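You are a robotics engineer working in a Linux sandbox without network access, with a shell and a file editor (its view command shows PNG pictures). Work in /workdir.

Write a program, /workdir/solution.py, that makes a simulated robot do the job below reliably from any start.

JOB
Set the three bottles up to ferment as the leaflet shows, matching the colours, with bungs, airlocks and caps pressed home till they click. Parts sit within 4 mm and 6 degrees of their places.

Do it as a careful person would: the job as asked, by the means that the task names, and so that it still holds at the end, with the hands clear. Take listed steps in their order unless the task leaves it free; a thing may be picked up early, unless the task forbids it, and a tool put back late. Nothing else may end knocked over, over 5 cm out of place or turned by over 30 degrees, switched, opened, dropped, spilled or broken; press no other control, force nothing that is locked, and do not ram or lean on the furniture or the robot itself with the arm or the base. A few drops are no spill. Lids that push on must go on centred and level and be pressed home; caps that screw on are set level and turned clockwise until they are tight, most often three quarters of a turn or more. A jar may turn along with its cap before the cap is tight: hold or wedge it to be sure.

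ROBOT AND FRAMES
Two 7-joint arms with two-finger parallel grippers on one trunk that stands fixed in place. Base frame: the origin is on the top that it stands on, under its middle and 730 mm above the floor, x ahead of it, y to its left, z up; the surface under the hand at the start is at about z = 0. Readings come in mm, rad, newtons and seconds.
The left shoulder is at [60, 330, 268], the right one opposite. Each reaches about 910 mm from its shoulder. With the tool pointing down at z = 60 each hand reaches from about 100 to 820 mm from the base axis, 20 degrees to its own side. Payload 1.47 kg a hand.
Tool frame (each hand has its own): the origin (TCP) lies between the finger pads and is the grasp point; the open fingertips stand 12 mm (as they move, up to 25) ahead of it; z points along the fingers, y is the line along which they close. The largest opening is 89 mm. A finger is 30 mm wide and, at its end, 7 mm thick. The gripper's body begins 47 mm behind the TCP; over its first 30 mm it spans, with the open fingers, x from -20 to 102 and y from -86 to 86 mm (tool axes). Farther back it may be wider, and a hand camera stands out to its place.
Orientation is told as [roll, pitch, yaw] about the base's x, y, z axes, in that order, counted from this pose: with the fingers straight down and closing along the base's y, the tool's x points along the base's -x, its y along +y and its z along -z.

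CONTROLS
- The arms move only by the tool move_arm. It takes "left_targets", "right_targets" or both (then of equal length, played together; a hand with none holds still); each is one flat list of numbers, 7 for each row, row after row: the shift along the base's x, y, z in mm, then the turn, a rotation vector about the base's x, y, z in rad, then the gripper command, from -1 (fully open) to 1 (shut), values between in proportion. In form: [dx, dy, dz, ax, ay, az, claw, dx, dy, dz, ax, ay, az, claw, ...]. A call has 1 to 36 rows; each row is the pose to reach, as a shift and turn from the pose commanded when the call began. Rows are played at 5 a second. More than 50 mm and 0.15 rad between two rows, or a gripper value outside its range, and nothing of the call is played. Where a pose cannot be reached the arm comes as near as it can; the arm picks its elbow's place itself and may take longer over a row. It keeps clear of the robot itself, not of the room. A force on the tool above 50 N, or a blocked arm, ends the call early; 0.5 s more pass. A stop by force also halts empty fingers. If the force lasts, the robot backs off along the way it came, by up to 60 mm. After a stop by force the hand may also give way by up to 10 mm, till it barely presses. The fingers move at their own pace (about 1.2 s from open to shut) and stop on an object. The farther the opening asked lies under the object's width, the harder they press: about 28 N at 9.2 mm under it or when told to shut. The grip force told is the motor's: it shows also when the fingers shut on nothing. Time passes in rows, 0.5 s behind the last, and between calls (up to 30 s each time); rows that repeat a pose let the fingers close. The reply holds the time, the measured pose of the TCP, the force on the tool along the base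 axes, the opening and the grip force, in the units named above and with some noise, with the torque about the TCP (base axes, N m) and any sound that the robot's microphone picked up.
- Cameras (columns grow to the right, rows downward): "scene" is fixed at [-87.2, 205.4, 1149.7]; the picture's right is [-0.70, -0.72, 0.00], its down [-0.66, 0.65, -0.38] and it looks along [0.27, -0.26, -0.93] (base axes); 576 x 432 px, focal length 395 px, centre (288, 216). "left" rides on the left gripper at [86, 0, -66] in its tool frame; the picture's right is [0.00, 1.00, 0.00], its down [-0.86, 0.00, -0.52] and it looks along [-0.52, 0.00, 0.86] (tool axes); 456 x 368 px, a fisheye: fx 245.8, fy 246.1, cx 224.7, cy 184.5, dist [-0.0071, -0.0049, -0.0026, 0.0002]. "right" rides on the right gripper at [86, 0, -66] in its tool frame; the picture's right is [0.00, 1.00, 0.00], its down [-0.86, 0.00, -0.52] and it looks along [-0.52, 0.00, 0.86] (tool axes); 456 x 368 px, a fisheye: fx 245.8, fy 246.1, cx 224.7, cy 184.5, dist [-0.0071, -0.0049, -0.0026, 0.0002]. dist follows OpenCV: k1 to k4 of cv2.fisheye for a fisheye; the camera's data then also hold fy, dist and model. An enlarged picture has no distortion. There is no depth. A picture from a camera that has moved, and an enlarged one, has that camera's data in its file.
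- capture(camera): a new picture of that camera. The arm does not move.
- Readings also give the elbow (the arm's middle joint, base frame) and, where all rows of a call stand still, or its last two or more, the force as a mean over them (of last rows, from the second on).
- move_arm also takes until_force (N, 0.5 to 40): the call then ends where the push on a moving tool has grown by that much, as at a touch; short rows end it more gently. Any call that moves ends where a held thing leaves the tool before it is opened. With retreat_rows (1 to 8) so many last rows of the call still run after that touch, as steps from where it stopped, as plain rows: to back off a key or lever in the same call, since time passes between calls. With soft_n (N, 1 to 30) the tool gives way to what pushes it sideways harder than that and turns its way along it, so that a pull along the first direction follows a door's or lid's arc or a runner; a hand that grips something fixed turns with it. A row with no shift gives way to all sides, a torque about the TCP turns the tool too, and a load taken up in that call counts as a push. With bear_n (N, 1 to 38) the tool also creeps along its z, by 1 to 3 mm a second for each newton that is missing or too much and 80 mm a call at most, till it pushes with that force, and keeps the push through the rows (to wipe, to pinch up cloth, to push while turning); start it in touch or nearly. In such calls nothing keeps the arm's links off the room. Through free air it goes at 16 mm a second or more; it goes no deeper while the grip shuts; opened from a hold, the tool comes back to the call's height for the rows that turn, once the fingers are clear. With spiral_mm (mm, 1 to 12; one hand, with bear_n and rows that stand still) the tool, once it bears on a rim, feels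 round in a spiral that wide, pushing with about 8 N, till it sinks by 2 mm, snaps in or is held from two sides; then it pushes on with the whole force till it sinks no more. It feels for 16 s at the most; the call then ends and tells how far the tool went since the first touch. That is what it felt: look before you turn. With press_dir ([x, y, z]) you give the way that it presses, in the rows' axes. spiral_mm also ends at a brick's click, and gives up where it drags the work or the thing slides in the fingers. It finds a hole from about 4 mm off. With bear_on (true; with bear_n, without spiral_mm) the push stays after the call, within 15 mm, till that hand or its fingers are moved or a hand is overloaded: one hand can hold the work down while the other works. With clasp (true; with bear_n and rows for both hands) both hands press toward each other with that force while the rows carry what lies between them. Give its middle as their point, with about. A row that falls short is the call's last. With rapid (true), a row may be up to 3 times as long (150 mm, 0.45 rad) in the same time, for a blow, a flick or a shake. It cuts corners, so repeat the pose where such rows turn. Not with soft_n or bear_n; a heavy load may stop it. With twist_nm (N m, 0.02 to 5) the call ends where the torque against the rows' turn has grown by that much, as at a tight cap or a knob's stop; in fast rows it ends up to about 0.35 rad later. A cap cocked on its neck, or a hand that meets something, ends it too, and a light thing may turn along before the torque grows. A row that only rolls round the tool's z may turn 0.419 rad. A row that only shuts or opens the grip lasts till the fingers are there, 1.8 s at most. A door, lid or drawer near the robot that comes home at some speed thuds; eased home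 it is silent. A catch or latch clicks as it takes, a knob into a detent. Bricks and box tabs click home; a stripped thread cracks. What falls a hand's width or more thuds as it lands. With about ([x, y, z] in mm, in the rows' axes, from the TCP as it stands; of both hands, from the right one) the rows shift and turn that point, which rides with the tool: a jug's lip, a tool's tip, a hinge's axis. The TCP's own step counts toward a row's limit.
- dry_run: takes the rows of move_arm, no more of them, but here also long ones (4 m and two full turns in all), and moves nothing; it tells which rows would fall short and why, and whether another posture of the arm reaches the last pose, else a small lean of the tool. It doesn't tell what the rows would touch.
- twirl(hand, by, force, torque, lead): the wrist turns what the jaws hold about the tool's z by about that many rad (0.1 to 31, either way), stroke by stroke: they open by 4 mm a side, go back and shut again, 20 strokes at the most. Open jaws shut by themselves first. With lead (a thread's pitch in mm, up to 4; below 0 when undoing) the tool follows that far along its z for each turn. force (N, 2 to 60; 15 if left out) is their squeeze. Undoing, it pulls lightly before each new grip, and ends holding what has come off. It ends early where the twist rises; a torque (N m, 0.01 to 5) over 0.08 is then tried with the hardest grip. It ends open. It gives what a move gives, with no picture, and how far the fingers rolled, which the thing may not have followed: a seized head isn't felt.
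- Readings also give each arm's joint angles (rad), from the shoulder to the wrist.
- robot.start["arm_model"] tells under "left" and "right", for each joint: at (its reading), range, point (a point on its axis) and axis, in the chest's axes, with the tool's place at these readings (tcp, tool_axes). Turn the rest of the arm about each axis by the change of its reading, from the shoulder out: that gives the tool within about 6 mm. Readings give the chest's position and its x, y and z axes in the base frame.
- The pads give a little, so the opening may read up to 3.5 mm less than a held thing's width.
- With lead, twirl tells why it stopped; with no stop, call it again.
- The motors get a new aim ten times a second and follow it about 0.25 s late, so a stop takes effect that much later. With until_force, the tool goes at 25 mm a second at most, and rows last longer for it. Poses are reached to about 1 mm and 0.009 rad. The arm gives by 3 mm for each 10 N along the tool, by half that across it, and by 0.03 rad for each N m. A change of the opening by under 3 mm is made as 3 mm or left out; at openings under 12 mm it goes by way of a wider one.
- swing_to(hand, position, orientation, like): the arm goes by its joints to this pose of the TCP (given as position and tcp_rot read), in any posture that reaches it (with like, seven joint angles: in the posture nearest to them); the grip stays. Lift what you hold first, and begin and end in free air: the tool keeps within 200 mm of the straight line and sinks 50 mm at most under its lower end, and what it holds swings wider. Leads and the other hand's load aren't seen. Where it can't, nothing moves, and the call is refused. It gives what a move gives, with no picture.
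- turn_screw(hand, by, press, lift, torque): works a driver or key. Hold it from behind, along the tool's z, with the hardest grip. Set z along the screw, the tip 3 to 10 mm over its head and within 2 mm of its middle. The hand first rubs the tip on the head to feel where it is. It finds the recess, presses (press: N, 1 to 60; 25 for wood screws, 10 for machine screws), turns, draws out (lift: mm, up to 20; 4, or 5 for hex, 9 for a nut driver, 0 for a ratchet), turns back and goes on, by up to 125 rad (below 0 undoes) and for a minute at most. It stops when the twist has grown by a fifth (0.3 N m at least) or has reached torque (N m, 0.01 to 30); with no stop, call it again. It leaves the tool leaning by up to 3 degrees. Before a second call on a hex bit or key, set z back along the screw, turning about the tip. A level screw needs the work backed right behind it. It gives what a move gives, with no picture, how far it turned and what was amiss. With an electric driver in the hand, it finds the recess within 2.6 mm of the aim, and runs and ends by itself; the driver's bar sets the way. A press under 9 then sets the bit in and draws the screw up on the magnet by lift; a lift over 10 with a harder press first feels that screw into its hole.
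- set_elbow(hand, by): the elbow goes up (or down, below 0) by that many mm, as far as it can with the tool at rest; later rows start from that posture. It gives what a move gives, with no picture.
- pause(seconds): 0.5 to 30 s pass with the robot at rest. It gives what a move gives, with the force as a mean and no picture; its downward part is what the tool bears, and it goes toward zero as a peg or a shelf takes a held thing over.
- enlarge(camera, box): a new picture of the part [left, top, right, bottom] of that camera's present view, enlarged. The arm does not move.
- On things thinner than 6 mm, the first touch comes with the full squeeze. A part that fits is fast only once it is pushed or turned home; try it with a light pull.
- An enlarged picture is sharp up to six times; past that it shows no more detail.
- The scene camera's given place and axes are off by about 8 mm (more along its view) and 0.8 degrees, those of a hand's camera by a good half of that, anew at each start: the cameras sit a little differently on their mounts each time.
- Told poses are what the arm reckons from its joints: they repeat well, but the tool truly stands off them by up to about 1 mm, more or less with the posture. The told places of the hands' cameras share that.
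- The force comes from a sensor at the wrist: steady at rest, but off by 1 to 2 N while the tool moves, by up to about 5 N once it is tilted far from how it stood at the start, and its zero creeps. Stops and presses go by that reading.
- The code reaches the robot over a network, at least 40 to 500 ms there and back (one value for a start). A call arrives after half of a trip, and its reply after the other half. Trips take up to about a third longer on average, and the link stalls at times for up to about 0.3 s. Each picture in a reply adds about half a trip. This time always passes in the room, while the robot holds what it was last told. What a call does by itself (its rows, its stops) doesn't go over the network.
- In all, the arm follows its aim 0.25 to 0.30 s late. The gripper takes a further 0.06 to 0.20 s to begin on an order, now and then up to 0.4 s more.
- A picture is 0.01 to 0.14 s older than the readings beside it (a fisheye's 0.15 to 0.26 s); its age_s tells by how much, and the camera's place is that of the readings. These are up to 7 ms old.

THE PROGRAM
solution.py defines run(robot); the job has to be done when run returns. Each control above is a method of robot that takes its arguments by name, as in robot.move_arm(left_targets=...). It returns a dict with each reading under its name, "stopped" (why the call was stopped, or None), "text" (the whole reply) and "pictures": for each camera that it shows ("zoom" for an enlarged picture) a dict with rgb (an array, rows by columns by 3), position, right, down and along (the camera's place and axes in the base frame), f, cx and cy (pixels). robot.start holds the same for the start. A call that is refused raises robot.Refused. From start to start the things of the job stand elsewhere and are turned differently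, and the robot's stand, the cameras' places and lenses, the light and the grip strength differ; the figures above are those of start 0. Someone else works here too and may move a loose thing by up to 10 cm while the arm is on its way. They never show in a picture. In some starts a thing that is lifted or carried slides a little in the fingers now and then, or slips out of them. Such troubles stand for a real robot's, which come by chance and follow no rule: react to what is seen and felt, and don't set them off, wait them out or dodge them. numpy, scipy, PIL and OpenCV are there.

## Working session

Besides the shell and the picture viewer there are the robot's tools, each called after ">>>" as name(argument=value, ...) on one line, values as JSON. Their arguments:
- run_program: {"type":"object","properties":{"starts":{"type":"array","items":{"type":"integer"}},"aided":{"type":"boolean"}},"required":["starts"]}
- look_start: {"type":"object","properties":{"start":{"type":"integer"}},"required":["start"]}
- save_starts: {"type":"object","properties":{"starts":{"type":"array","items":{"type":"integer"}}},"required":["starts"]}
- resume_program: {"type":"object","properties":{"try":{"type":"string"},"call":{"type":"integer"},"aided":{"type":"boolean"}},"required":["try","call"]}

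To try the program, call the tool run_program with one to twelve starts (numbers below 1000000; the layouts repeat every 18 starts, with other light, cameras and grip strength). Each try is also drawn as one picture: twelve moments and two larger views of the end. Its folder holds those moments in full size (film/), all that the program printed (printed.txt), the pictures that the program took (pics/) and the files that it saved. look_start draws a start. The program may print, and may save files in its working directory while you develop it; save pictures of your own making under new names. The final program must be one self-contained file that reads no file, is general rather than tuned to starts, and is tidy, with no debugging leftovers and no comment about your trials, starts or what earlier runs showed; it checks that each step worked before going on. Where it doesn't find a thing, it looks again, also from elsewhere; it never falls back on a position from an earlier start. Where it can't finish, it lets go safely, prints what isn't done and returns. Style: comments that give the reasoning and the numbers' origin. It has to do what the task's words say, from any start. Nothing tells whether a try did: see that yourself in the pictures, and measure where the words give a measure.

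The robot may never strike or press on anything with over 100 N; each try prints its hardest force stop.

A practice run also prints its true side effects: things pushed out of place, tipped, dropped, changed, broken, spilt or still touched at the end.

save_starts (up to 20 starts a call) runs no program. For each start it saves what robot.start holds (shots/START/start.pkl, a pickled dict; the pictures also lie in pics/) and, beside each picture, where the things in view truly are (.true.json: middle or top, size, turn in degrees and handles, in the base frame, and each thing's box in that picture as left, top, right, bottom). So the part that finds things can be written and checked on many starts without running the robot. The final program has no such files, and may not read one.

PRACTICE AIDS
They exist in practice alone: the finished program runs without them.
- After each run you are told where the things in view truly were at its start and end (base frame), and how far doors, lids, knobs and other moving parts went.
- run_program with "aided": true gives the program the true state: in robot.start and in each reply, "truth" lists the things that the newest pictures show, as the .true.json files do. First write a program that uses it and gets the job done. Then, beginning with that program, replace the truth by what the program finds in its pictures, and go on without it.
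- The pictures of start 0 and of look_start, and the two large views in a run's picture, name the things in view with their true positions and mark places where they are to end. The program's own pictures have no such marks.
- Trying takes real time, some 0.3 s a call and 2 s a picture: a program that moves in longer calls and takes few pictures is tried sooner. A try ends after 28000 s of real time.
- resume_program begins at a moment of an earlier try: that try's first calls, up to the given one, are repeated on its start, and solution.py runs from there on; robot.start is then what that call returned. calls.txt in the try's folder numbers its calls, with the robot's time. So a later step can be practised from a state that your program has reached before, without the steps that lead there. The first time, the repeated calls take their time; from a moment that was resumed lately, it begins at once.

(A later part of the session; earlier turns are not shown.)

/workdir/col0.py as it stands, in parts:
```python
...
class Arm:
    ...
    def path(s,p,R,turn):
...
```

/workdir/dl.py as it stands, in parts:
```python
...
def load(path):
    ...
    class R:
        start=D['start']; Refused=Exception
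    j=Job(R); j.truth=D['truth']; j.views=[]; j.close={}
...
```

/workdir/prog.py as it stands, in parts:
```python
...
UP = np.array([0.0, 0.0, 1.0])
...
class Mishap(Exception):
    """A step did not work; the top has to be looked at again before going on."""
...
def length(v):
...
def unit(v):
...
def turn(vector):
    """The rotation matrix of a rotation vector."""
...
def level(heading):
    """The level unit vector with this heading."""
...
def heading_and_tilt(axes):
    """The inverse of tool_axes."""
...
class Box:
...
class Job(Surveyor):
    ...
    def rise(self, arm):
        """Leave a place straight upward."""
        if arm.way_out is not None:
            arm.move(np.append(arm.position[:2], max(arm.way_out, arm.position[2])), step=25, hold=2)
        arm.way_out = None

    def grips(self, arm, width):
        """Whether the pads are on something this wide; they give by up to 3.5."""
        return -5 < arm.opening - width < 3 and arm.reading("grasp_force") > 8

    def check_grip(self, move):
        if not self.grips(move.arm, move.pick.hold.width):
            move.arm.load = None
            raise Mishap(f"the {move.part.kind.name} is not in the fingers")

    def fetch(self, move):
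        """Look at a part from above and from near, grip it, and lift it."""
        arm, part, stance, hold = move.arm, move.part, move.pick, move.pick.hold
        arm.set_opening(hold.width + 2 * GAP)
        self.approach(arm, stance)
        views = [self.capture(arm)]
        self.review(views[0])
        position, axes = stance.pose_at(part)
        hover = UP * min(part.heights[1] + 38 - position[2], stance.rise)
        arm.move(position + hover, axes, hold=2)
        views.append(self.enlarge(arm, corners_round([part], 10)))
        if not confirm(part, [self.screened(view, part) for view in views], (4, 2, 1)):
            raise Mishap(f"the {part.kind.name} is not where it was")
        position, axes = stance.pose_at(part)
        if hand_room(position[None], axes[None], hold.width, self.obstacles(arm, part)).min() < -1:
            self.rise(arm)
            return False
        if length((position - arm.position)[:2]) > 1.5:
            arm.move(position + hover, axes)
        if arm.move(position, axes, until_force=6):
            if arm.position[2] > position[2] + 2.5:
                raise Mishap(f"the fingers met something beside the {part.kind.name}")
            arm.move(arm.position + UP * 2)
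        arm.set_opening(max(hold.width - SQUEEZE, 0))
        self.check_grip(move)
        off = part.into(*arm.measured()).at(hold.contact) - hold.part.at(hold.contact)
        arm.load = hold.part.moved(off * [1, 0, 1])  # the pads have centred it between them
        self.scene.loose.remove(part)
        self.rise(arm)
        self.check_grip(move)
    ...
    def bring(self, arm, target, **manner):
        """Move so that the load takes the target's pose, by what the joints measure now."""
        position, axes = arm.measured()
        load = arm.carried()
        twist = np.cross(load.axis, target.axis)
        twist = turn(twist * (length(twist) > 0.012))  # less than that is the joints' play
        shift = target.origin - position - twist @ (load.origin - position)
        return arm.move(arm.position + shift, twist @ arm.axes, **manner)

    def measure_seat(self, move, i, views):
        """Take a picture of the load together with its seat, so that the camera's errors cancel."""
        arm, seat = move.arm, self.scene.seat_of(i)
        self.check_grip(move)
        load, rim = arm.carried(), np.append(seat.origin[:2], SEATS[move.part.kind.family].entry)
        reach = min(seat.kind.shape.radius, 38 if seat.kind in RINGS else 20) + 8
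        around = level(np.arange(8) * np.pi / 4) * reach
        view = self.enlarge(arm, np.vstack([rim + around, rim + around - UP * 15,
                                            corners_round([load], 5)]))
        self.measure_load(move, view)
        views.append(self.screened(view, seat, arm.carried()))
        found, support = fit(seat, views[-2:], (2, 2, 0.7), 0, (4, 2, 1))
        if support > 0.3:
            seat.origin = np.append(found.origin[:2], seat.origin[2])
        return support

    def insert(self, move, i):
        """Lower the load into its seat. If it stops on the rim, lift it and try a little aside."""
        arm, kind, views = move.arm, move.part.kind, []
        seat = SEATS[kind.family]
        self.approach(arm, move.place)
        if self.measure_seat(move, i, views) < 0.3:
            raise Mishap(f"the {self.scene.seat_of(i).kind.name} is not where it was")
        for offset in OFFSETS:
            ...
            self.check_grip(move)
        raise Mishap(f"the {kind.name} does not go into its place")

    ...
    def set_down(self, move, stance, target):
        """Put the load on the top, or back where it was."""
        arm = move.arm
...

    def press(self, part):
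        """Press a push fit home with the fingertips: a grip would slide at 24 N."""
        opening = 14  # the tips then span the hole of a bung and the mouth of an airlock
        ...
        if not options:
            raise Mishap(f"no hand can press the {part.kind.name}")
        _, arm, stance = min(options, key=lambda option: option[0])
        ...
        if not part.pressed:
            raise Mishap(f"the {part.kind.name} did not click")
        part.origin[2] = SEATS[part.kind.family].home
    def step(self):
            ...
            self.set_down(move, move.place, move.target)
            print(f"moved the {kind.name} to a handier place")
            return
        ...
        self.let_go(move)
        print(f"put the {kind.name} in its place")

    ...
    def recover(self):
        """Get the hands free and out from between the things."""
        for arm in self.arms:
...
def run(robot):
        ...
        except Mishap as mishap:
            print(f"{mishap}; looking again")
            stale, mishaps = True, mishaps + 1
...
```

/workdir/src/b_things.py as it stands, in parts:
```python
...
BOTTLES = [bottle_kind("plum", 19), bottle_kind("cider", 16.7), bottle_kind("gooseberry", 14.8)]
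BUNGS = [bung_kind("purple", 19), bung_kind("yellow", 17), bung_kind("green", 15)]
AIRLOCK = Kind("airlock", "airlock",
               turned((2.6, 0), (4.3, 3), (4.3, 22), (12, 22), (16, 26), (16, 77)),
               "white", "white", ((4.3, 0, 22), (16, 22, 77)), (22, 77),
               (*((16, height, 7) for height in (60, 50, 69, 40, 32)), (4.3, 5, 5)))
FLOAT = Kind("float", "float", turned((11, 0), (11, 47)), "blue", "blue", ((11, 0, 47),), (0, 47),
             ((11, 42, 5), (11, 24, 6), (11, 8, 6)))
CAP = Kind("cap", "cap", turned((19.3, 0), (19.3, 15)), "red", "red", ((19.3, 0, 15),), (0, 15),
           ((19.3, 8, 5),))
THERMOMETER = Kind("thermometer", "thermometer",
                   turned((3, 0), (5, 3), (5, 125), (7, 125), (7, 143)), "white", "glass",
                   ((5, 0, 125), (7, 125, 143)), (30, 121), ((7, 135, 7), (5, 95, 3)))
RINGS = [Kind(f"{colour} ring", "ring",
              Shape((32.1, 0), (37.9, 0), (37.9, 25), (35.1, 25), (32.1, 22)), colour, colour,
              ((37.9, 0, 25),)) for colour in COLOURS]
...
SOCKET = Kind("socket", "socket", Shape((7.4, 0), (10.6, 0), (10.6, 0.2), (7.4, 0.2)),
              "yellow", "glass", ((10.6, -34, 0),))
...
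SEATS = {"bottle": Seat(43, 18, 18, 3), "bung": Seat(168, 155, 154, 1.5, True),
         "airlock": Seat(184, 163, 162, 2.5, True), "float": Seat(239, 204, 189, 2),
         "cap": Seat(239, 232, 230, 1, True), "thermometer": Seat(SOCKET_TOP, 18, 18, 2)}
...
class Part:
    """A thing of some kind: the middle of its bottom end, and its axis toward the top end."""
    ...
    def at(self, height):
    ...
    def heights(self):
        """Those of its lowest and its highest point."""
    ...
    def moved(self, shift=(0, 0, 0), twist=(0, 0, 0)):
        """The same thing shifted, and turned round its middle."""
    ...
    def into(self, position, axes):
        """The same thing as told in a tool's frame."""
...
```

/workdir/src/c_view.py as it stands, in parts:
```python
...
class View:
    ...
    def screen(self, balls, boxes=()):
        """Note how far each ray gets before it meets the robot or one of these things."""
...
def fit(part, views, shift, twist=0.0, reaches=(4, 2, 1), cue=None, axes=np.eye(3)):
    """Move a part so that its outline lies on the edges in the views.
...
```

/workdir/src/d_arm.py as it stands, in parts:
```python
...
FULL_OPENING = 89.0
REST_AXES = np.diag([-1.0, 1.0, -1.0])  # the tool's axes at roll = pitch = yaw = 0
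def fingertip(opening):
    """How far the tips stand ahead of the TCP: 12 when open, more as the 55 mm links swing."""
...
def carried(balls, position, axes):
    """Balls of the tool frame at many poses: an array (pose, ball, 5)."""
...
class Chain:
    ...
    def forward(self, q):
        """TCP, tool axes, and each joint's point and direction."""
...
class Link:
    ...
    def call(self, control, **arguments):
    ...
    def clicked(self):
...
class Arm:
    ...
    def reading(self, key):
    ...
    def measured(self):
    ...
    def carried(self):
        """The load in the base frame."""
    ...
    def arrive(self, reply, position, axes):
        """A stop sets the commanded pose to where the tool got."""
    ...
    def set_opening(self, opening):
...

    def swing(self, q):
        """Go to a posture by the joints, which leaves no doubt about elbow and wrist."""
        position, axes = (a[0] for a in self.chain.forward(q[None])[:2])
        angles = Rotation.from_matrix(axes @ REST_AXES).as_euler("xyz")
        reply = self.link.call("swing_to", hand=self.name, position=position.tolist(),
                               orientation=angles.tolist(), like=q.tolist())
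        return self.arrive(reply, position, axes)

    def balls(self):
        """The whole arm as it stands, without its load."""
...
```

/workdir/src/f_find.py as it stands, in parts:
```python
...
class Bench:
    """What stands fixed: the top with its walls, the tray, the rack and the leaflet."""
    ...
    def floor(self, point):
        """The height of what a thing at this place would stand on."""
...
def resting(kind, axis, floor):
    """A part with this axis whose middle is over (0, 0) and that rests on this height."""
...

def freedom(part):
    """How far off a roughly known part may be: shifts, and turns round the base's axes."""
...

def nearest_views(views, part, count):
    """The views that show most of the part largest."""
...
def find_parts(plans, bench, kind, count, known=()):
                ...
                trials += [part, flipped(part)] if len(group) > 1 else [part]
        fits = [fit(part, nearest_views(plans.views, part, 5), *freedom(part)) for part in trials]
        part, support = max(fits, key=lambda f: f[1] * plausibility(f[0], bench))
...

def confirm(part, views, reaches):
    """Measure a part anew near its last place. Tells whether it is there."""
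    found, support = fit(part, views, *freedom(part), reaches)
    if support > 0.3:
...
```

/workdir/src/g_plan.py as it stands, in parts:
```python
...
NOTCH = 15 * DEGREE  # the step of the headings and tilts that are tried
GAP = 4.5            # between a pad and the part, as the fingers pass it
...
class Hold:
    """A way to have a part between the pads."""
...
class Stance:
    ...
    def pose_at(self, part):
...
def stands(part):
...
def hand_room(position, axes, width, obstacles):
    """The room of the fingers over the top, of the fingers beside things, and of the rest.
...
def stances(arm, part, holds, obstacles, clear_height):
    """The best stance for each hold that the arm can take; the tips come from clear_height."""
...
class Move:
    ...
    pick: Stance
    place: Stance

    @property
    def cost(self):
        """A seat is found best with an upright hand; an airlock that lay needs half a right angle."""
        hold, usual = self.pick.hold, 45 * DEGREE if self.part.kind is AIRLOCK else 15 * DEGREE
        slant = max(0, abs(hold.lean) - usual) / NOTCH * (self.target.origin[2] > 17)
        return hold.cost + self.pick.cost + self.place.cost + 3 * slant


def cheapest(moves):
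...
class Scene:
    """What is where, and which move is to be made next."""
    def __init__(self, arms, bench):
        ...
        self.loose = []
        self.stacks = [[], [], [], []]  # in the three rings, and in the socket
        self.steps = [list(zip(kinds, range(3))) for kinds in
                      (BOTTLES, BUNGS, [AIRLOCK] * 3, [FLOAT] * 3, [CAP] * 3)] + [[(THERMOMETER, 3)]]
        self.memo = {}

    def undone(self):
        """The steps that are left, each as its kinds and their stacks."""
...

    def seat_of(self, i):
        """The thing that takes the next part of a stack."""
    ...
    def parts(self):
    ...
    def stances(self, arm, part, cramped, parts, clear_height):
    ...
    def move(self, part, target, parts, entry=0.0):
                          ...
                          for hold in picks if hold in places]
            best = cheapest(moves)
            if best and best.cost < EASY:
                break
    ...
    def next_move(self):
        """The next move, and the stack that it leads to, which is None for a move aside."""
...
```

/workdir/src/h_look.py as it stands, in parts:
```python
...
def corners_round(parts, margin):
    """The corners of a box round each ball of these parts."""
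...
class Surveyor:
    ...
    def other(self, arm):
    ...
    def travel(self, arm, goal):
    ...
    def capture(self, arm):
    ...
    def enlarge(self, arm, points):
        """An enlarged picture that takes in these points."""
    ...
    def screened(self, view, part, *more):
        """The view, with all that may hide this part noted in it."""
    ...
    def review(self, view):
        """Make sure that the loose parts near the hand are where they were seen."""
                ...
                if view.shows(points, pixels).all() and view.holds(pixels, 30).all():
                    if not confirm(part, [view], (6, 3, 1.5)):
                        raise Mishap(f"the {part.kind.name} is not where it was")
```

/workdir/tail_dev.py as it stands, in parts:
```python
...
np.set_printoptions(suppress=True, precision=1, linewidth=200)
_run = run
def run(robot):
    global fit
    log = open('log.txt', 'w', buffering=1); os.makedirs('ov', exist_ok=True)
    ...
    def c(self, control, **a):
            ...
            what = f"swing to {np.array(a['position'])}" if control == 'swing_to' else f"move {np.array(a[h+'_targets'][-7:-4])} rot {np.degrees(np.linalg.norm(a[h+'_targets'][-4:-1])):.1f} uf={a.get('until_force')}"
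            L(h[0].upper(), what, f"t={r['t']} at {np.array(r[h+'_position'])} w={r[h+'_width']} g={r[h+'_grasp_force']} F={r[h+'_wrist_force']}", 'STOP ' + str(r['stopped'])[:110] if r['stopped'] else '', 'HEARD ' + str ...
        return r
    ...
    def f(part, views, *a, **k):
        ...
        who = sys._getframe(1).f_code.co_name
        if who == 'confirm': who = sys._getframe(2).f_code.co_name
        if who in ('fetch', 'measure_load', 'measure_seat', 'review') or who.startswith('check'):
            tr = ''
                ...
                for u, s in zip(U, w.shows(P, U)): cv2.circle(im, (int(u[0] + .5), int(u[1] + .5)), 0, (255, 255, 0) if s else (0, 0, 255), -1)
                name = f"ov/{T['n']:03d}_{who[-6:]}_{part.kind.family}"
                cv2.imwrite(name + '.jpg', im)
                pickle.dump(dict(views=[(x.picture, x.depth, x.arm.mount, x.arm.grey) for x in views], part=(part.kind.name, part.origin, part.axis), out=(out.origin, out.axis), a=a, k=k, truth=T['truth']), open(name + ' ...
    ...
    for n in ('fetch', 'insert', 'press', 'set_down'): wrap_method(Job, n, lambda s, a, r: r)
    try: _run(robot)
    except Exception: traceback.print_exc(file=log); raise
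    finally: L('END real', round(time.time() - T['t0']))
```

```bash
cd /workdir && python3 - <<'EOF'
import re
def sub(f,a,b,n=1):
    s=open(f).read(); assert s.count(a)>=1,(f,a); assert n!=1 or s.count(a)==1,(f,a,s.count(a)); open(f,'w').write(s.replace(a,b))
F='src/f_find.py'
s=open(F).read()
i=s.index('def freedom(part):'); j=s.index('def nearest_views')
s=s[:i]+'''def measure(part, views, bench, reaches=(4, 2, 1)):
    """Fit a roughly known part. Gives it, and the share of its outline that is seen.

    A picture tells a distance poorly, so a lying part counts as flat on its ground unless
    it fits clearly better leaning on something.
    """
    if stands(part):
        return fit(part, views, (5, 5, 0.3), 0, reaches)
    flat = resting(part.kind, unit(part.axis * [1, 1, 0]), bench.floor(part.middle))
    flat, support = fit(flat.moved(part.middle * [1, 1, 0]), views, (5, 5, 0.3), (0, 0, 0.2), reaches)
    leaning, better = fit(part, views, (5, 5, 3), (0.1, 0.1, 0.2), reaches)
    ground = min(bench.floor(leaning.at(end)) for end in (0, part.kind.shape.length))
    if better > support + 0.08 and leaning.heights[0] > ground - 3:
        return leaning, better
    return flat, support


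'''+s[j:]
s=s.replace('''[fit(part, nearest_views(plans.views, part, 5), *freedom(part)) for part in trials]''','''[measure(part, nearest_views(plans.views, part, 5), bench) for part in trials]''')
s=s.replace('''def confirm(part, views, reaches):''','''def confirm(part, views, bench, reaches):''').replace('''fit(part, views, *freedom(part), reaches)''','''measure(part, views, bench, reaches)''')
open(F,'w').write(s)
sub('src/h_look.py','confirm(part, [view], (6, 3, 1.5))','confirm(part, [view], self.scene.bench, (6, 3, 1.5))')
sub('src/d_arm.py','''    def swing(self, q):
        """Go to a posture by the joints, which leaves no doubt about elbow and wrist."""
        position, axes = (a[0] for a in self.chain.forward(q[None])[:2])
        angles = Rotation.from_matrix(axes @ REST_AXES).as_euler("xyz")
        reply = self.link.call("swing_to", hand=self.name, position=position.tolist(),
                               orientation=angles.tolist(), like=q.tolist())
        return self.arrive(reply, position, axes)
''','''    def swing(self, q, halvings=3):
        """Go to a posture by the joints, which leaves no doubt about elbow and wrist.

        A swing that is refused is made in halves, and in the end as a straight move.
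        """
        position, axes = (a[0] for a in self.chain.forward(q[None])[:2])
        angles = Rotation.from_matrix(axes @ REST_AXES).as_euler("xyz")
        try:
            reply = self.link.call("swing_to", hand=self.name, position=position.tolist(),
                                   orientation=angles.tolist(), like=q.tolist())
        except Mishap:
            if not halvings:
                return self.move(position, axes, step=25)
            return self.swing((self.posture + q) / 2, halvings - 1) or self.swing(q, halvings - 1)
        return self.arrive(reply, position, axes)
''')
G='src/g_plan.py'
sub(G,'''    place: Stance

    @property''','''    place: Stance
    failures: int = 0  # of moves like it

    def resembles(self, other):
        return (self.arm is other.arm and self.part.kind is other.part.kind
                and length(self.part.middle - other.part.middle) < 20
                and abs(self.pick.hold.lean - other.pick.hold.lean) < 1.5 * NOTCH
                and np.cos(self.pick.heading - other.pick.heading) > 0.8)

    @property''')
sub(G,'''return hold.cost + self.pick.cost + self.place.cost + 3 * slant''','''return hold.cost + self.pick.cost + self.place.cost + 3 * slant + 3 * self.failures''')
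sub(G,'''            best = cheapest(moves)
''','''            for move in moves:
                move.failures = sum(map(move.resembles, self.failed))
            best = cheapest(moves)
''')
sub(G,'''        self.memo = {}

    def undone''','''        self.failed = []  # moves that did not work
        self.memo = {}

    def undone''')
EOF
cat > src/i_job.py <<'EOF'
# ---------------------------------------------------------------------------- the job

SQUEEZE = 9.5  # an opening this far under a part's width gives the full grip
# Where to try once a part has come down on the rim, in tolerances of the seat: along the
# camera's line of sight first, where a picture tells least, then across it.
OFFSETS = [(0, 0), (0, 0), (1, 0), (-1, 0), (0, 1), (0, -1), (2, 0), (-2, 0), (3, 0), (-3, 0)]
PATIENCE = 7  # mishaps in a row, with no part put in its place between them


class Job(Surveyor):
    def __init__(self, robot):
        super().__init__(robot)
        self.current = None  # the move that is under way

    def approach(self, arm, stance):
        self.travel(self.other(arm), self.other(arm).parked)
        self.travel(arm, stance.posture)
        arm.way_out = arm.position[2]

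    def rise(self, arm):
        """Leave a place straight upward."""
        if arm.way_out is not None:
            height = max(arm.way_out, arm.position[2])
            arm.move(np.append(arm.position[:2], height), step=25, hold=2)
        arm.way_out = None

    def grips(self, arm, width):
        """Whether the pads are on something this wide; they give by up to 3.5."""
        return -5 < arm.opening - width < 3 and arm.reading("grasp_force") > 8

    def check_grip(self, move):
        if not self.grips(move.arm, move.pick.hold.width):
            move.arm.load = None
            raise Mishap(f"the {move.part.kind.name} is not in the fingers")

    def fetch(self, move):
        """Look at a part from above and from near, grip it, and lift it.

        Tells whether it could: seen from near, the part may leave the fingers no room.
        """
        arm, part, stance, hold = move.arm, move.part, move.pick, move.pick.hold
        arm.set_opening(hold.width + 2 * GAP)
        self.approach(arm, stance)
        views = [self.capture(arm)]
        self.review(views[0])
        position, axes = stance.pose_at(part)
        hover = UP * min(part.heights[1] + 38 - position[2], stance.rise)
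        arm.move(position + hover, axes, hold=2)
        views.append(self.enlarge(arm, corners_round([part], 10)))
        views = [self.screened(view, part) for view in views]
        if not confirm(part, views, self.scene.bench, (4, 2, 1)):
            raise Mishap(f"the {part.kind.name} is not where it was")
        position, axes = stance.pose_at(part)
        if hand_room(position[None], axes[None], hold.width, self.obstacles(arm, part)).min() < -1:
            self.rise(arm)
            return False
        if length((position - arm.position)[:2]) > 1.5:
            arm.move(position + hover, axes)
        if arm.move(position, axes, until_force=6):
            if arm.position[2] > position[2] + 2.5:
                raise Mishap(f"the fingers met something beside the {part.kind.name}")
            arm.move(arm.position + UP * 2)
        arm.set_opening(max(hold.width - SQUEEZE, 0))
        self.check_grip(move)
        off = part.into(*arm.measured()).at(hold.contact) - hold.part.at(hold.contact)
        arm.load = hold.part.moved(off * [1, 0, 1])  # the pads have centred it between them
        self.scene.loose.remove(part)
        self.rise(arm)
        self.check_grip(move)
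        if part.kind is AIRLOCK:  # it is clear, and shows best now, against the dark top
            self.measure_load(arm, self.enlarge(arm, corners_round([arm.carried()], 10)))
        return True

    def measure_load(self, arm, view):
        """See how the load sits: it can slide and turn between the pads, but not across them.

        The camera tells its distance poorly, so it counts as having slid only if that fits
        clearly better. Against the room, a clear part is not lighter than its background.
        """
        view.screen([])
        position, axes = arm.measured()
        load = arm.carried()
        cue = "glass" if load.kind is AIRLOCK else None
        found, support = fit(load, [view], 0.7, (0.005, 0.01, 0.005), (1.5, 0.8), cue, axes)
        slid, better = fit(load, [view], (3, 0.7, 3), (0.01, 0.08, 0.01), (6, 3, 1.5, 0.8), cue, axes)
        if better > support + 0.12:
            found, support = slid, better
        if support > 0.5:
            arm.load = found.into(position, axes)
        return support

    def bring(self, arm, target, **manner):
        """Move so that the load takes the target's pose, by what the joints measure now."""
        position, axes = arm.measured()
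        load = arm.carried()
        twist = np.cross(load.axis, target.axis)
        twist = turn(twist * (length(twist) > 0.012))  # less than that is the joints' play
        shift = target.origin - position - twist @ (load.origin - position)
        return arm.move(arm.position + shift, twist @ arm.axes, **manner)

    def measure_seat(self, move, i, views):
        """Take a picture of the load together with its seat, so that the camera's errors cancel."""
        arm, seat = move.arm, self.scene.seat_of(i)
        self.check_grip(move)
        load, rim = arm.carried(), np.append(seat.origin[:2], SEATS[move.part.kind.family].entry)
        reach = min(seat.kind.shape.radius, 38 if seat.kind in RINGS else 20) + 8
        around = level(np.arange(8) * np.pi / 4) * reach
        view = self.enlarge(arm, np.vstack([rim + around, rim + around - UP * 15,
                                            corners_round([load], 5)]))
        self.measure_load(arm, view)
        views.append(self.screened(view, seat, arm.carried()))
        found, support = fit(seat, views[-2:], (2, 2, 0.7), 0, (4, 2, 1))
        if support > 0.3:
            seat.origin = np.append(found.origin[:2], seat.origin[2])
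        return support

    def insert(self, move, i):
        """Lower the load into its seat. If it stops on the rim, lift it and try a little aside."""
        arm, kind, views = move.arm, move.part.kind, []
        seat = SEATS[kind.family]
        self.approach(arm, move.place)
        if self.measure_seat(move, i, views) < 0.3:
            raise Mishap(f"the {self.scene.seat_of(i).kind.name} is not where it was")
        for offset in OFFSETS:
            self.bring(arm, self.scene.target(kind, i, seat.entry + 12), step=20, hold=2)
            self.measure_seat(move, i, views)
            aside = turn(UP * heading_and_tilt(arm.axes)[0])[:, :2] @ offset * seat.tolerance
            target = self.scene.target(kind, i, seat.entry + 4).moved(aside)
            for _ in range(3):
                self.bring(arm, target, hold=1)
                if length((arm.carried().origin - target.origin)[:2]) < 0.3 * seat.tolerance:
                    break
            self.check_grip(move)
            self.link.sounds.clear()
            bottom = seat.release - (0 if kind is FLOAT else 4)
            for force in (5, 12):  # a touch first; more only for a part that is in and rubs
                arm.move(arm.position - UP * (arm.carried().origin[2] - bottom), step=3,
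                         until_force=force)
                depth = seat.entry - arm.carried().origin[2]
                if depth > seat.entry - seat.release - 3.2:
                    return
                if depth < 4:
                    break
            self.check_grip(move)
        raise Mishap(f"the {kind.name} does not go into its place")

    def let_go(self, move):
        move.arm.load = None
        move.arm.set_opening(move.pick.hold.width + 2 * GAP)
        self.rise(move.arm)

    def check_placed(self, arm, part):
        """See that a part that was let go sits where it should, within the job's 4 mm."""
        view = self.screened(self.enlarge(arm, corners_round([part], 10)), None)
        view.screen([])
        found, support = fit(part, [view], (2, 2, 3), 0, (6, 3, 1.5))
        return support

    def set_down(self, move, stance, target):
        """Put the load on the top, or back where it was."""
        arm = move.arm
        self.approach(arm, stance)
        self.check_grip(move)
        self.measure_load(arm, self.enlarge(arm, corners_round([arm.carried()], 10)))
        self.bring(arm, target.moved(UP * 35), step=20)
        self.bring(arm, target.moved(-UP * 4), step=4, until_force=4)
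        rest = arm.carried()
        self.let_go(move)
        self.scene.loose.append(replace(rest, detours=move.part.detours + 1, vetted=True))

    def press(self, part):
        """Press a push fit home with the fingertips: a grip would slide at 24 N."""
        opening = 14  # the tips then span the hole of a bung and the mouth of an airlock
        top = part.kind.shape.length
        hold = Hold(Part(part.kind, UP * (fingertip(opening) + top), -UP), top, 0, opening, 0)
        others = [other for other in self.scene.parts() if other is not part]
        options = []
        for arm in self.arms:
            obstacles = self.scene.obstacles(arm, others)
            idle = np.abs(arm.posture - arm.parked).max() < 0.1
            options += [(stance.cost + 2 * idle, arm, stance) for stance in
                        stances(arm, part, [hold], obstacles, part.heights[1] + 45).values()]
        if not options:
            raise Mishap(f"no hand can press the {part.kind.name}")
        _, arm, stance = min(options, key=lambda option: option[0])
        arm.set_opening(opening)
        self.approach(arm, stance)
        position, axes = stance.pose_at(part)
        # They click at 5 to 35 N. The arm gives 1 mm for 1.7 N, so 34 mm is way enough; the
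        # stop comes 0.3 s late, so the harder pushes go slower.
        for force, step in ((22, 2), (33, 1.3), (40, 1.2)):
            arm.move(position + UP * 4, axes, step=25)
            self.link.sounds.clear()
            arm.move(position - UP * 34, step=step, until_force=force)
            if self.link.clicked():
                part.pressed = True
                break
        self.rise(arm)
        if not part.pressed:
            raise Mishap(f"the {part.kind.name} did not click")
        part.origin[2] = SEATS[part.kind.family].home

    def step(self):
        """Press one part, or make one move."""
        self.current = None
        for part in self.scene.unpressed():
            return self.press(part)
        move, i = self.scene.next_move()
        self.current, kind = move, move.part.kind
        if not self.fetch(move):
            self.scene.failed.append(move)
        elif i is None:
            self.set_down(move, move.place, move.target)
            print(f"moved the {kind.name} to a handier place")
        else:
            self.insert(move, i)
            seat = SEATS[kind.family]
            placed = self.scene.target(kind, i, seat.release if seat.clicks else seat.home)
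            placed.pressed = self.link.clicked()
            self.scene.stacks[i].append(placed)
            self.let_go(move)
            self.check_placed(move.arm, placed)
            print(f"put the {kind.name} in its place")

    def recover(self):
        """Get the hands free and out from between the things."""
        for arm in self.arms:
            holds = arm.load is not None and self.grips(arm, self.current.pick.hold.width)
            if not holds:
                arm.load = None
                if arm.reading("grasp_force") > 8:
                    arm.set_opening(min(arm.opening + 2 * GAP, FULL_OPENING))
            self.rise(arm)
            if holds:
                self.set_down(self.current, self.current.pick, self.current.part)
            arm.set_opening(FULL_OPENING)

    def left_to_do(self):
        if self.scene is None:
            return ["everything: the top could not be surveyed"]
        places = [f"over the {ring.name}" for ring in RINGS] + ["in the socket"]
        return ([f"pressing the {part.kind.name} home" for part in self.scene.unpressed()]
                + [f"the {kind.name} {places[i]}" for kind, i in sum(self.scene.undone(), [])])

    def work(self):
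        """Go on step by step; after a mishap, look at the top again, each time from elsewhere."""
        stale, mishaps, least = True, 0, np.inf
        while self.left_to_do() and mishaps < PATIENCE:
            try:
                if stale:
                    self.recover()
                    self.survey((mishaps + 1) % 3 - 1)
                    stale = False
                else:
                    self.step()
            except Mishap as mishap:
                print(f"{mishap}; looking again")
                stale, mishaps = True, mishaps + 1
                if self.current:
                    self.scene.failed.append(self.current)
            if self.scene and len(sum(self.scene.undone(), [])) < least:
                mishaps, least = 0, len(sum(self.scene.undone(), []))

    def finish(self):
        """Put down whatever is held, and take the hands away."""
        try:
            self.recover()
            for arm in self.arms:
                self.travel(arm, arm.parked)
        except Mishap as mishap:
            print(mishap)
            for arm in self.arms:
                if arm.load:  # lower it where it is, till it rests on something
                    arm.way_out = arm.position[2]
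                    arm.move(arm.position - UP * (arm.carried().heights[0] + 5), until_force=4)
                    self.let_go(self.current)


def run(robot):
    job = Job(robot)
    job.work()
    job.finish()
    left = job.left_to_do()
    print("not done: " + "; ".join(left) if left else "done")
EOF
python3 - <<'EOF'
f='/workdir/src/g_plan.py'; s=open(f).read()
s=s.replace('''    def seat_of(self, i):''','''    def unpressed(self):
        return [part for part in sum(self.stacks, [])
                if SEATS[part.kind.family].clicks and not part.pressed]

    def seat_of(self, i):''',1); open(f,'w').write(s)
f='/workdir/tail_dev.py'; s=open(f).read()
s=s.replace('''        if who == 'confirm': who = sys._getframe(2).f_code.co_name
''','''        if who == 'measure' and sys._getframe(2).f_code.co_name == 'confirm': who = sys._getframe(3).f_code.co_name
''')
s=s.replace('''name = f"ov/{T['n']:03d}_{who[-6:]}_{part.kind.family}"''','''name = f"ov/{T['n']:03d}_{who[-6:]}_{part.kind.family}"
                if os.path.exists(name + '.jpg'): name += '_b\'''')
s=s.replace('''    try: _run(robot)
''','''    step = Job.step
    def dump(p): return (p.kind.name, p.origin, p.axis, p.vetted, p.detours, p.pressed)
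    KINDS = {k.name: k for k in BOTTLES + BUNGS + RINGS + [AIRLOCK, FLOAT, CAP, THERMOMETER, SOCKET]}
    def undump(t): return Part(KINDS[t[0]], *t[1:])
    def saving_step(s):
        b = s.scene.bench; os.makedirs('st', exist_ok=True)
        pickle.dump(dict(start={k: v for k, v in s.link.robot.start.items()} if T['n'] < 0 else None, loose=[dump(p) for p in s.scene.loose], stacks=[[dump(p) for p in st] for st in s.scene.stacks], rings=[dump(p) for p in b.rings], socket=dump(b.socket),
                         boxes=[(x.centre, x.half, x.axes) for x in [b.rack] + b.leaflet], pegs=b.pegs,
                         arms=[dict(position=a.position, axes=a.axes, asked_opening=a.asked_opening, mount=a.mount, grey=a.grey, way_out=a.way_out) for a in s.arms], readings={k: v for k, v in s.link.readings.items() if k not in ('pictures', 'truth')}), open(f"st/{T['n']:03d}.pkl", 'wb'))
        return step(s)
    Job.step = saving_step
    if RESUME:
        D = pickle.load(open(f'/workdir/runs/{RESUME[0]}/st/{RESUME[1]:03d}.pkl', 'rb')); S = pickle.load(open(f'/workdir/runs/{RESUME[0]}/st/start.pkl', 'rb')); T['n'] = RESUME[1]
        class Rb:
            start = S
            def __getattr__(self, k): return getattr(robot0, k)
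        robot0, robot = robot, Rb()
        def resumed(s, shift):
            Job.survey = survey; Job.recover = recover; s.link.readings.update(D['readings'])
            for a, d in zip(s.arms, D['arms']): a.__dict__.update(d)
            b = Bench([undump(t) for t in D['rings']], [a.chain.foot for a in s.arms]); b.socket = undump(D['socket']); b.pegs = D['pegs']; b.rack, *b.leaflet = [Box(*x) for x in D['boxes']]
            s.scene = Scene(s.arms, b); s.scene.loose = [undump(t) for t in D['loose']]; s.scene.stacks = [[undump(t) for t in st] for st in D['stacks']]
        survey, recover = Job.survey, Job.recover; Job.survey = resumed; Job.recover = lambda s: None
    else: S = dict(robot.start)
    os.makedirs('st', exist_ok=True); pickle.dump(S, open('st/start.pkl', 'wb'))
    try: _run(robot)
''')
s=s.replace("_run = run\n","_run = run\nRESUME = None\n")
open(f,'w').write(s)
EOF
cat build.py; python3 build.py tail_dev.py; cat t2.py
```

```text
import sys,glob
s=''.join(open(f).read() for f in sorted(glob.glob('/workdir/src/*.py'))).rstrip()+'\n'
open('/workdir/prog.py','w').write(s)
if len(sys.argv)>1 and sys.argv[1]!='final': s+='\n\n'+open(sys.argv[1]).read()
if len(sys.argv)>1: open('/workdir/solution.py','w').write(s)
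from dl import *
NAME={'airlock':'airlock','float':'airlock float','cap':'dust cap','plum bottle':'plum wine bottle','gooseberry bottle':'gooseberry wine bottle'}
def draw(v,parts,im,k=1):
    for p in parts:
        A=axes_round(p.axis); P,_=p.kind.shape.outline((v.eye-p.origin)@A,3)
        for u in v.project(p.origin+P@A.T): cv2.circle(im,(int((u[0]+.5)*k),int((u[1]+.5)*k)),0,(255,255,0),-1)
def detect(j):
    feet=[np.array(balls_on_line(a.chain.foot+UP*25,a.chain.foot+UP*280,50,6)+balls_on_line(a.chain.foot,a.chain.foot,64,4)) for a in j.arms]
    for v in j.views: v.screen(feet)
    P=Plans(j.views); rings=[fit(r,nearest_views(j.views,r,8),(5,5,0))[0] for r in find_rings(P)]
    B=Bench(rings,[a.chain.foot for a in j.arms]); sc=B.find_leaflet(P),B.find_rack(P)
    for v in j.views: v.screen(feet,B.leaflet)
    P=Plans(j.views); found=[]
    for k in BOTTLES: found+=find_parts(P,B,k,1,[p for p,_ in found])
    for v in j.views: v.screen(feet+[p.balls(3) for p,_ in found],B.leaflet)
    P=Plans(j.views)
    for k,n in [(b,1) for b in BUNGS]+[(FLOAT,3),(CAP,3),(THERMOMETER,1),(AIRLOCK,3)]: found+=find_parts(P,B,k,n,[p for p,_ in found])
    return B,sc,found,P
if __name__=='__main__':
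  for i in map(int,sys.argv[1:]):
    t=time.time(); j=load(RUNS[i]); B,sc,found,P=detect(j); out=[]
    for p,s in found:
        T=[x for x in j.truth if x['name']==NAME.get(p.kind.name,p.kind.name)]; x=min(T,key=lambda x:np.linalg.norm(p.middle-x['centre'])); e=p.middle-x['centre']
        tl=np.degrees(angle_between(p.axis,UP))
        out.append(f"{p.kind.name[:3]}{s:.2f}"+(f"[ERR {e.round()} at {p.middle.round()} tilt {tl:.0f}/{x['tilt']}]" if np.linalg.norm(e)>3 or abs(tl-x['tilt'])>6 else ''))
    print(i,len(found),np.round(sc,2),'%.0fs'%(time.time()-t),*out,flush=True)
    pickle.dump((B,found),open(f'v/found{i}.pkl','wb')); del j,P; import gc; gc.collect()
```

```bash
cd /workdir && python3 - <<'EOF'
s=open('t2.py').read()
s=s.replace("[p for p,_ in found]","found").replace("p.balls(3) for p,_ in found","p.balls(3) for p in found").replace("for p,s in found:","for p in found:\n        s=measure(p,nearest_views(P.views,p,5),B)[1]").replace("pickle.dump((B,found)","pickle.dump((B,[(p,1) for p in found])")
s=s.replace('''if np.linalg.norm(e)>3 or abs(tl-x['tilt'])>6 else ''))''','''if np.linalg.norm(e)>3.5 or abs(tl-x['tilt'])>4 else ''))''')
open('t2.py','w').write(s)
EOF
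export OMP_NUM_THREADS=1; (python3 t2.py 0 1 2 3 4 5 6 7 8 > v/a.txt 2>&1 &) ; python3 t2.py 9 10 11 12 13 14 15 16 17 > v/b.txt 2>&1; sleep 20; cat v/a.txt v/b.txt
```

```text
Traceback (most recent call last):
  File "/workdir/t2.py", line 21, in <module>
    t=time.time(); j=load(RUNS[i]); B,sc,found,P=detect(j); out=[]
                     ~~~~^^^^^^^^^
  File "/workdir/dl.py", line 9, in load
    j=Job(R); j.truth=D['truth']; j.views=[]; j.close={}
  File "/workdir/prog.py", line 1753, in __init__
    super().__init__(robot)
    ~~~~~~~~~~~~~~~~^^^^^^^
  File "/workdir/prog.py", line 1599, in __init__
    self.arms = self.left, self.right = Arm(self.link, "left"), Arm(self.link, "right")
                                        ~~~^^^^^^^^^^^^^^^^^^^
  File "/workdir/prog.py", line 723, in __init__
    self.first_picture, self.first_pose = link.robot.start["pictures"][name], self.measured()
                                          ~~~~~~~~~~~~~~~~^^^^^^^^^^^^
KeyError: 'pictures'
Traceback (most recent call last):
  File "/workdir/t2.py", line 21, in <module>
    t=time.time(); j=load(RUNS[i]); B,sc,found,P=detect(j); out=[]
                     ~~~~^^^^^^^^^
  File "/workdir/dl.py", line 9, in load
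    j=Job(R); j.truth=D['truth']; j.views=[]; j.close={}
  File "/workdir/prog.py", line 1753, in __init__
    super().__init__(robot)
    ~~~~~~~~~~~~~~~~^^^^^^^
  File "/workdir/prog.py", line 1599, in __init__
    self.arms = self.left, self.right = Arm(self.link, "left"), Arm(self.link, "right")
                                        ~~~^^^^^^^^^^^^^^^^^^^
  File "/workdir/prog.py", line 723, in __init__
    self.first_picture, self.first_pose = link.robot.start["pictures"][name], self.measured()
                                          ~~~~~~~~~~~~~~~~^^^^^^^^^^^^
KeyError: 'pictures'
```

```bash
cd /workdir && sed -i "s/start=D\['start'\]; Refused/start={**D['start'],'pictures':{'left':None,'right':None}}; Refused/" dl.py; export OMP_NUM_THREADS=1; python3 t2.py 0 1 2 3 4 5 6 7 8 > v/a.txt 2>&1 & python3 t2.py 9 10 11 12 13 14 15 16 17 > v/b.txt 2>&1; wait; cat v/a.txt v/b.txt
```

```text
0 16 [0.47 0.76] 26s plu0.56 cid0.51 goo0.50 pur0.85 yel0.88 gre0.89 flo0.91 flo0.83 flo0.78 cap0.75 cap0.73 cap0.66 the0.75 air0.93 air0.85 air0.77
1 16 [0.52 0.78] 26s plu0.67 cid0.73 goo0.57 pur0.96 yel0.85 gre0.92 flo0.94 flo0.89 flo0.66 cap0.88 cap0.83 cap0.73 the0.70 air0.94 air0.73 air0.76
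2 16 [0.42 0.79] 27s plu0.67 cid0.52 goo0.84 pur0.96 yel0.86 gre0.83 flo0.88 flo0.83 flo0.84 cap0.90 cap0.87 cap0.82 the0.77 air0.88 air0.70 air0.71
3 16 [0.57 0.77] 28s plu0.76 cid0.82 goo0.39 pur0.90 yel0.91 gre0.86 flo0.92 flo0.91 flo0.83 cap0.91 cap0.88 cap0.87 the0.73 air0.82 air0.71 air0.68
4 16 [0.35 0.71] 27s plu0.48[ERR [ 2.  4. -0.] at [192. 407.  75.] tilt 0/0] cid0.58 goo0.78 pur0.77 yel0.86 gre0.91 flo0.92 flo0.75 flo0.71 cap0.89 cap0.91 cap0.78 the0.76 air0.61 air0.61 air0.62
5 16 [0.52 0.79] 27s plu0.52 cid0.87 goo0.55 pur0.88 yel0.80 gre0.95 flo0.91 flo0.87 flo0.87 cap0.91 cap0.86 cap0.83 the0.76 air0.81 air0.66 air0.56
6 16 [0.54 0.78] 28s plu0.71 cid0.88 goo0.72 pur0.88 yel0.95 gre0.85 flo0.90 flo0.89 flo0.87 cap0.92 cap0.89 cap0.85 the0.69 air0.65 air0.72 air0.53
7 15 [0.51 0.76] 28s plu0.80 cid0.45[ERR [-2.  4. -0.] at [164. 131.  75.] tilt 0/0] goo0.69 pur0.93 yel0.81 gre0.81 flo0.90 flo0.86 flo0.74 cap0.89 cap0.89 the0.73 air0.87 air0.81 air0.72
8 16 [0.43 0.78] 27s plu0.63 cid0.49 goo0.42 pur0.86 yel0.83 gre0.87 flo0.80 flo0.76 flo0.75 cap0.80 cap0.74 cap0.68 the0.71[ERR [ 3.  3. -1.] at [ 429. -477.   83.] tilt 0/0] air0.80 air0.65 air0.61
9 16 [0.59 0.74] 27s plu0.44 cid0.60 goo0.38 pur0.91 yel0.84 gre0.91 flo0.87 flo0.90 flo0.85 cap0.92 cap0.90 cap0.76 the0.71 air0.94 air0.84 air0.79
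10 16 [0.59 0.79] 26s plu0.77 cid0.69 goo0.74 pur0.89 yel0.95 gre0.92 flo0.93 flo0.91 flo0.91 cap0.94 cap0.89 cap0.87 the0.70 air0.71 air0.70 air0.61
11 16 [0.45 0.78] 29s plu0.68 cid0.44 goo0.47 pur0.87 yel0.76 gre0.92 flo0.91 flo0.90 flo0.70 cap0.94 cap0.79 cap0.77 the0.73 air0.67 air0.63 air0.53
12 16 [0.55 0.78] 28s plu0.83 cid0.75 goo0.60 pur0.88 yel0.77 gre0.80 flo0.87 flo0.87 flo0.75 cap0.77 cap0.78 cap0.74 the0.66 air0.92 air0.89 air0.68
13 16 [0.52 0.8 ] 28s plu0.74 cid0.68 goo0.57 pur0.79 yel0.89 gre0.95 flo0.94 flo0.91 flo0.89 cap0.90 cap0.83 cap0.83 the0.73 air0.89 air0.58 air0.52
14 16 [0.54 0.78] 27s plu0.45 cid0.39 goo0.66 pur0.92 yel0.81 gre0.87 flo0.90 flo0.88 flo0.87 cap0.93 cap0.89 cap0.89 the0.72 air0.74 air0.73[ERR [-1. -1. -3.] at [ 307. -105.   16.] tilt 90/96] air0.57
15 16 [0.52 0.75] 27s plu0.44 cid0.52 goo0.78 pur0.90 yel0.90 gre0.95 flo0.91 flo0.85 flo0.69 cap0.91 cap0.85 cap0.83 the0.73 air0.86 air0.71 air0.65
16 16 [0.44 0.69] 29s plu0.49[ERR [ 3.  2. -0.] at [415. 353.  75.] tilt 0/0] cid0.41 goo0.43 pur0.87 yel0.91 gre0.85 flo0.91 flo0.90 flo0.82 cap0.90 cap0.88 cap0.85 the0.72 air0.74 air0.49 air0.51
17 16 [0.56 0.76] 28s plu0.77 cid0.65 goo0.45 pur0.92 yel0.89 gre0.81 flo0.81 flo0.78 flo0.71 cap0.94 cap0.89 cap0.80 the0.73 air0.81 air0.73 air0.58
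```

>>> run_program(starts=[1,0], aided=true)

```text
start 1: the program ran to its end; ended at 947 s after 658 calls; force stops 0; side effects: none; picture: runs/018_start1/film.png
truly, at the start (base frame, mm): plum wine bottle middle [359.0, 355.0, 75.0], turned 2.0 degrees; airlock float middle [142.0, 115.0, 24.0], turned -32.0 degrees; cider bottle middle [582.0, 205.0, 75.0], turned 68.0 degrees; airlock float middle [321.0, 97.0, 24.0], turned 76.0 degrees; gooseberry wine bottle middle [341.0, 526.0, 75.0], turned 56.0 degrees; airlock float middle [501.0, 160.0, 24.0], turned 153.0 degrees; thermometer middle [381.0, -341.0, 84.0], turned -94.0 degrees; purple bung middle [239.0, 404.0, 15.0], turned 14.0 degrees; airlock middle [436.0, -378.0, 16.0], turned -30.0 degrees; dust cap middle [482.0, -135.0, 8.0], turned -4.0 degrees; yellow bung middle [279.0, -86.0, 15.0], turned -29.0 degrees; airlock middle [453.0, -113.0, 16.0], turned 139.0 degrees; dust cap middle [224.0, -228.0, 8.0], turned -120.0 degrees; green bung middle [588.0, 396.0, 15.0], turned 164.0 degrees; airlock middle [187.0, -5.0, 16.0], turned -34.0 degrees; dust cap middle [208.0, -331.0, 8.0], turned -79.0 degrees
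truly, at the end (base frame, mm): plum wine bottle middle [391.0, 206.0, 93.0], turned 2.0 degrees; airlock float middle [392.0, 100.0, 213.0], turned -34.0 degrees; cider bottle middle [391.0, 100.0, 93.0], turned 53.0 degrees; airlock float middle [389.0, -5.0, 213.0], turned -131.0 degrees; gooseberry wine bottle middle [391.0, -5.0, 93.0], turned 56.0 degrees; airlock float middle [392.0, 206.0, 213.0], turned -130.0 degrees; thermometer middle [389.0, -71.0, 90.0], turned -124.0 degrees; purple bung middle [391.0, 206.0, 169.0], turned -106.0 degrees; airlock middle [391.0, -5.0, 201.0], turned 23.0 degrees; dust cap middle [391.0, 206.0, 238.0], turned 175.0 degrees; yellow bung middle [391.0, 100.0, 169.0], turned -30.0 degrees; airlock middle [391.0, 100.0, 201.0], turned 24.0 degrees; dust cap middle [391.0, 100.0, 238.0], turned 137.0 degrees; green bung middle [391.0, -5.0, 169.0], turned 44.0 degrees; airlock middle [391.0, 206.0, 201.0], turned -104.0 degrees; dust cap middle [391.0, -5.0, 238.0], turned -34.0 degrees
put the gooseberry bottle in its place
put the cider bottle in its place
put the plum bottle in its place
put the yellow bung in its place
the green bung is not in the fingers; looking again
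put the green bung in its place
put the purple bung in its place
put the airlock in its place
put the airlock in its place
put the airlock in its place
put the float in its place
put the float in its place
put the float in its place
put the cap in its place
put the cap in its place
the cap is not where it was; looking again
put the cap in its place
put the thermometer in its place
done

start 0: the program ran to its end; ended at 1219 s after 704 calls; force stops 1, the hardest at 106 N; side effects: none; picture: runs/018_start0/film.png
truly, at the start (base frame, mm): plum wine bottle middle [511.0, 117.0, 75.0], turned 16.0 degrees; airlock float middle [276.0, -287.0, 24.0], turned 114.0 degrees; cider bottle middle [562.0, 345.0, 75.0], turned 63.0 degrees; airlock float middle [132.0, 186.0, 24.0], turned -118.0 degrees; gooseberry wine bottle middle [220.0, 167.0, 75.0], turned -90.0 degrees; airlock float middle [429.0, -25.0, 24.0], turned 80.0 degrees; thermometer middle [362.0, -478.0, 84.0], turned -88.0 degrees; purple bung middle [294.0, 287.0, 15.0], turned -39.0 degrees; airlock middle [245.0, -476.0, 16.0], turned -13.0 degrees; dust cap middle [186.0, -169.0, 8.0], turned 47.0 degrees; yellow bung middle [201.0, 75.0, 15.0], turned 17.0 degrees; airlock middle [302.0, -110.0, 34.0], turned 88.0 degrees; dust cap middle [69.0, -62.0, 8.0], turned 95.0 degrees; green bung middle [467.0, 31.0, 15.0], turned -120.0 degrees; airlock middle [381.0, -204.0, 34.0], turned -78.0 degrees; dust cap middle [85.0, -237.0, 8.0], turned -38.0 degrees
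truly, at the end (base frame, mm): plum wine bottle middle [340.0, 55.0, 93.0], turned -27.0 degrees; airlock float middle [340.0, -155.0, 213.0], turned 117.0 degrees; cider bottle middle [340.0, -50.0, 93.0], turned 4.0 degrees; airlock float middle [105.0, 216.0, 11.0], turned -138.0 degrees; gooseberry wine bottle middle [340.0, -155.0, 93.0], turned -150.0 degrees; airlock float middle [340.0, 56.0, 213.0], turned 41.0 degrees; thermometer middle [362.0, -478.0, 84.0], turned -88.0 degrees; purple bung middle [340.0, 55.0, 169.0], turned -58.0 degrees; airlock middle [340.0, -50.0, 201.0], turned -11.0 degrees; dust cap middle [170.0, -170.0, 8.0], turned 47.0 degrees; yellow bung middle [340.0, -50.0, 169.0], turned -13.0 degrees; airlock middle [340.0, 55.0, 201.0], turned -176.0 degrees; dust cap middle [171.0, -45.0, 8.0], turned -176.0 degrees; green bung middle [340.0, -155.0, 169.0], turned -145.0 degrees; airlock middle [340.0, -155.0, 201.0], turned -40.0 degrees; dust cap middle [80.0, -237.0, 8.0], turned -37.0 degrees
moved the airlock to a handier place
moved the airlock to a handier place
put the plum bottle in its place
put the cider bottle in its place
put the gooseberry bottle in its place
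put the yellow bung in its place
put the green bung in its place
put the purple bung in its place
put the airlock in its place
put the airlock in its place
put the airlock in its place
put the float in its place
the right arm was stopped on its way; looking again
the float is not in the fingers; looking again
put the float in its place
moved the cap to a handier place
moved the cap to a handier place
moved the cap to a handier place
moved the cap to a handier place
moved the cap to a handier place
moved the cap to a handier place
the fingers met something beside the cap; looking again
the left arm has no clear way; looking again
the left arm has no clear way; looking again
the left arm has no clear way; looking again
the left arm has no clear way; looking again
the left arm has no clear way; looking again
the left arm has no clear way; looking again
the left arm has no clear way
not done: the float over the yellow ring; the cap over the purple ring; the cap over the yellow ring; the cap over the green ring; the thermometer in the socket
```

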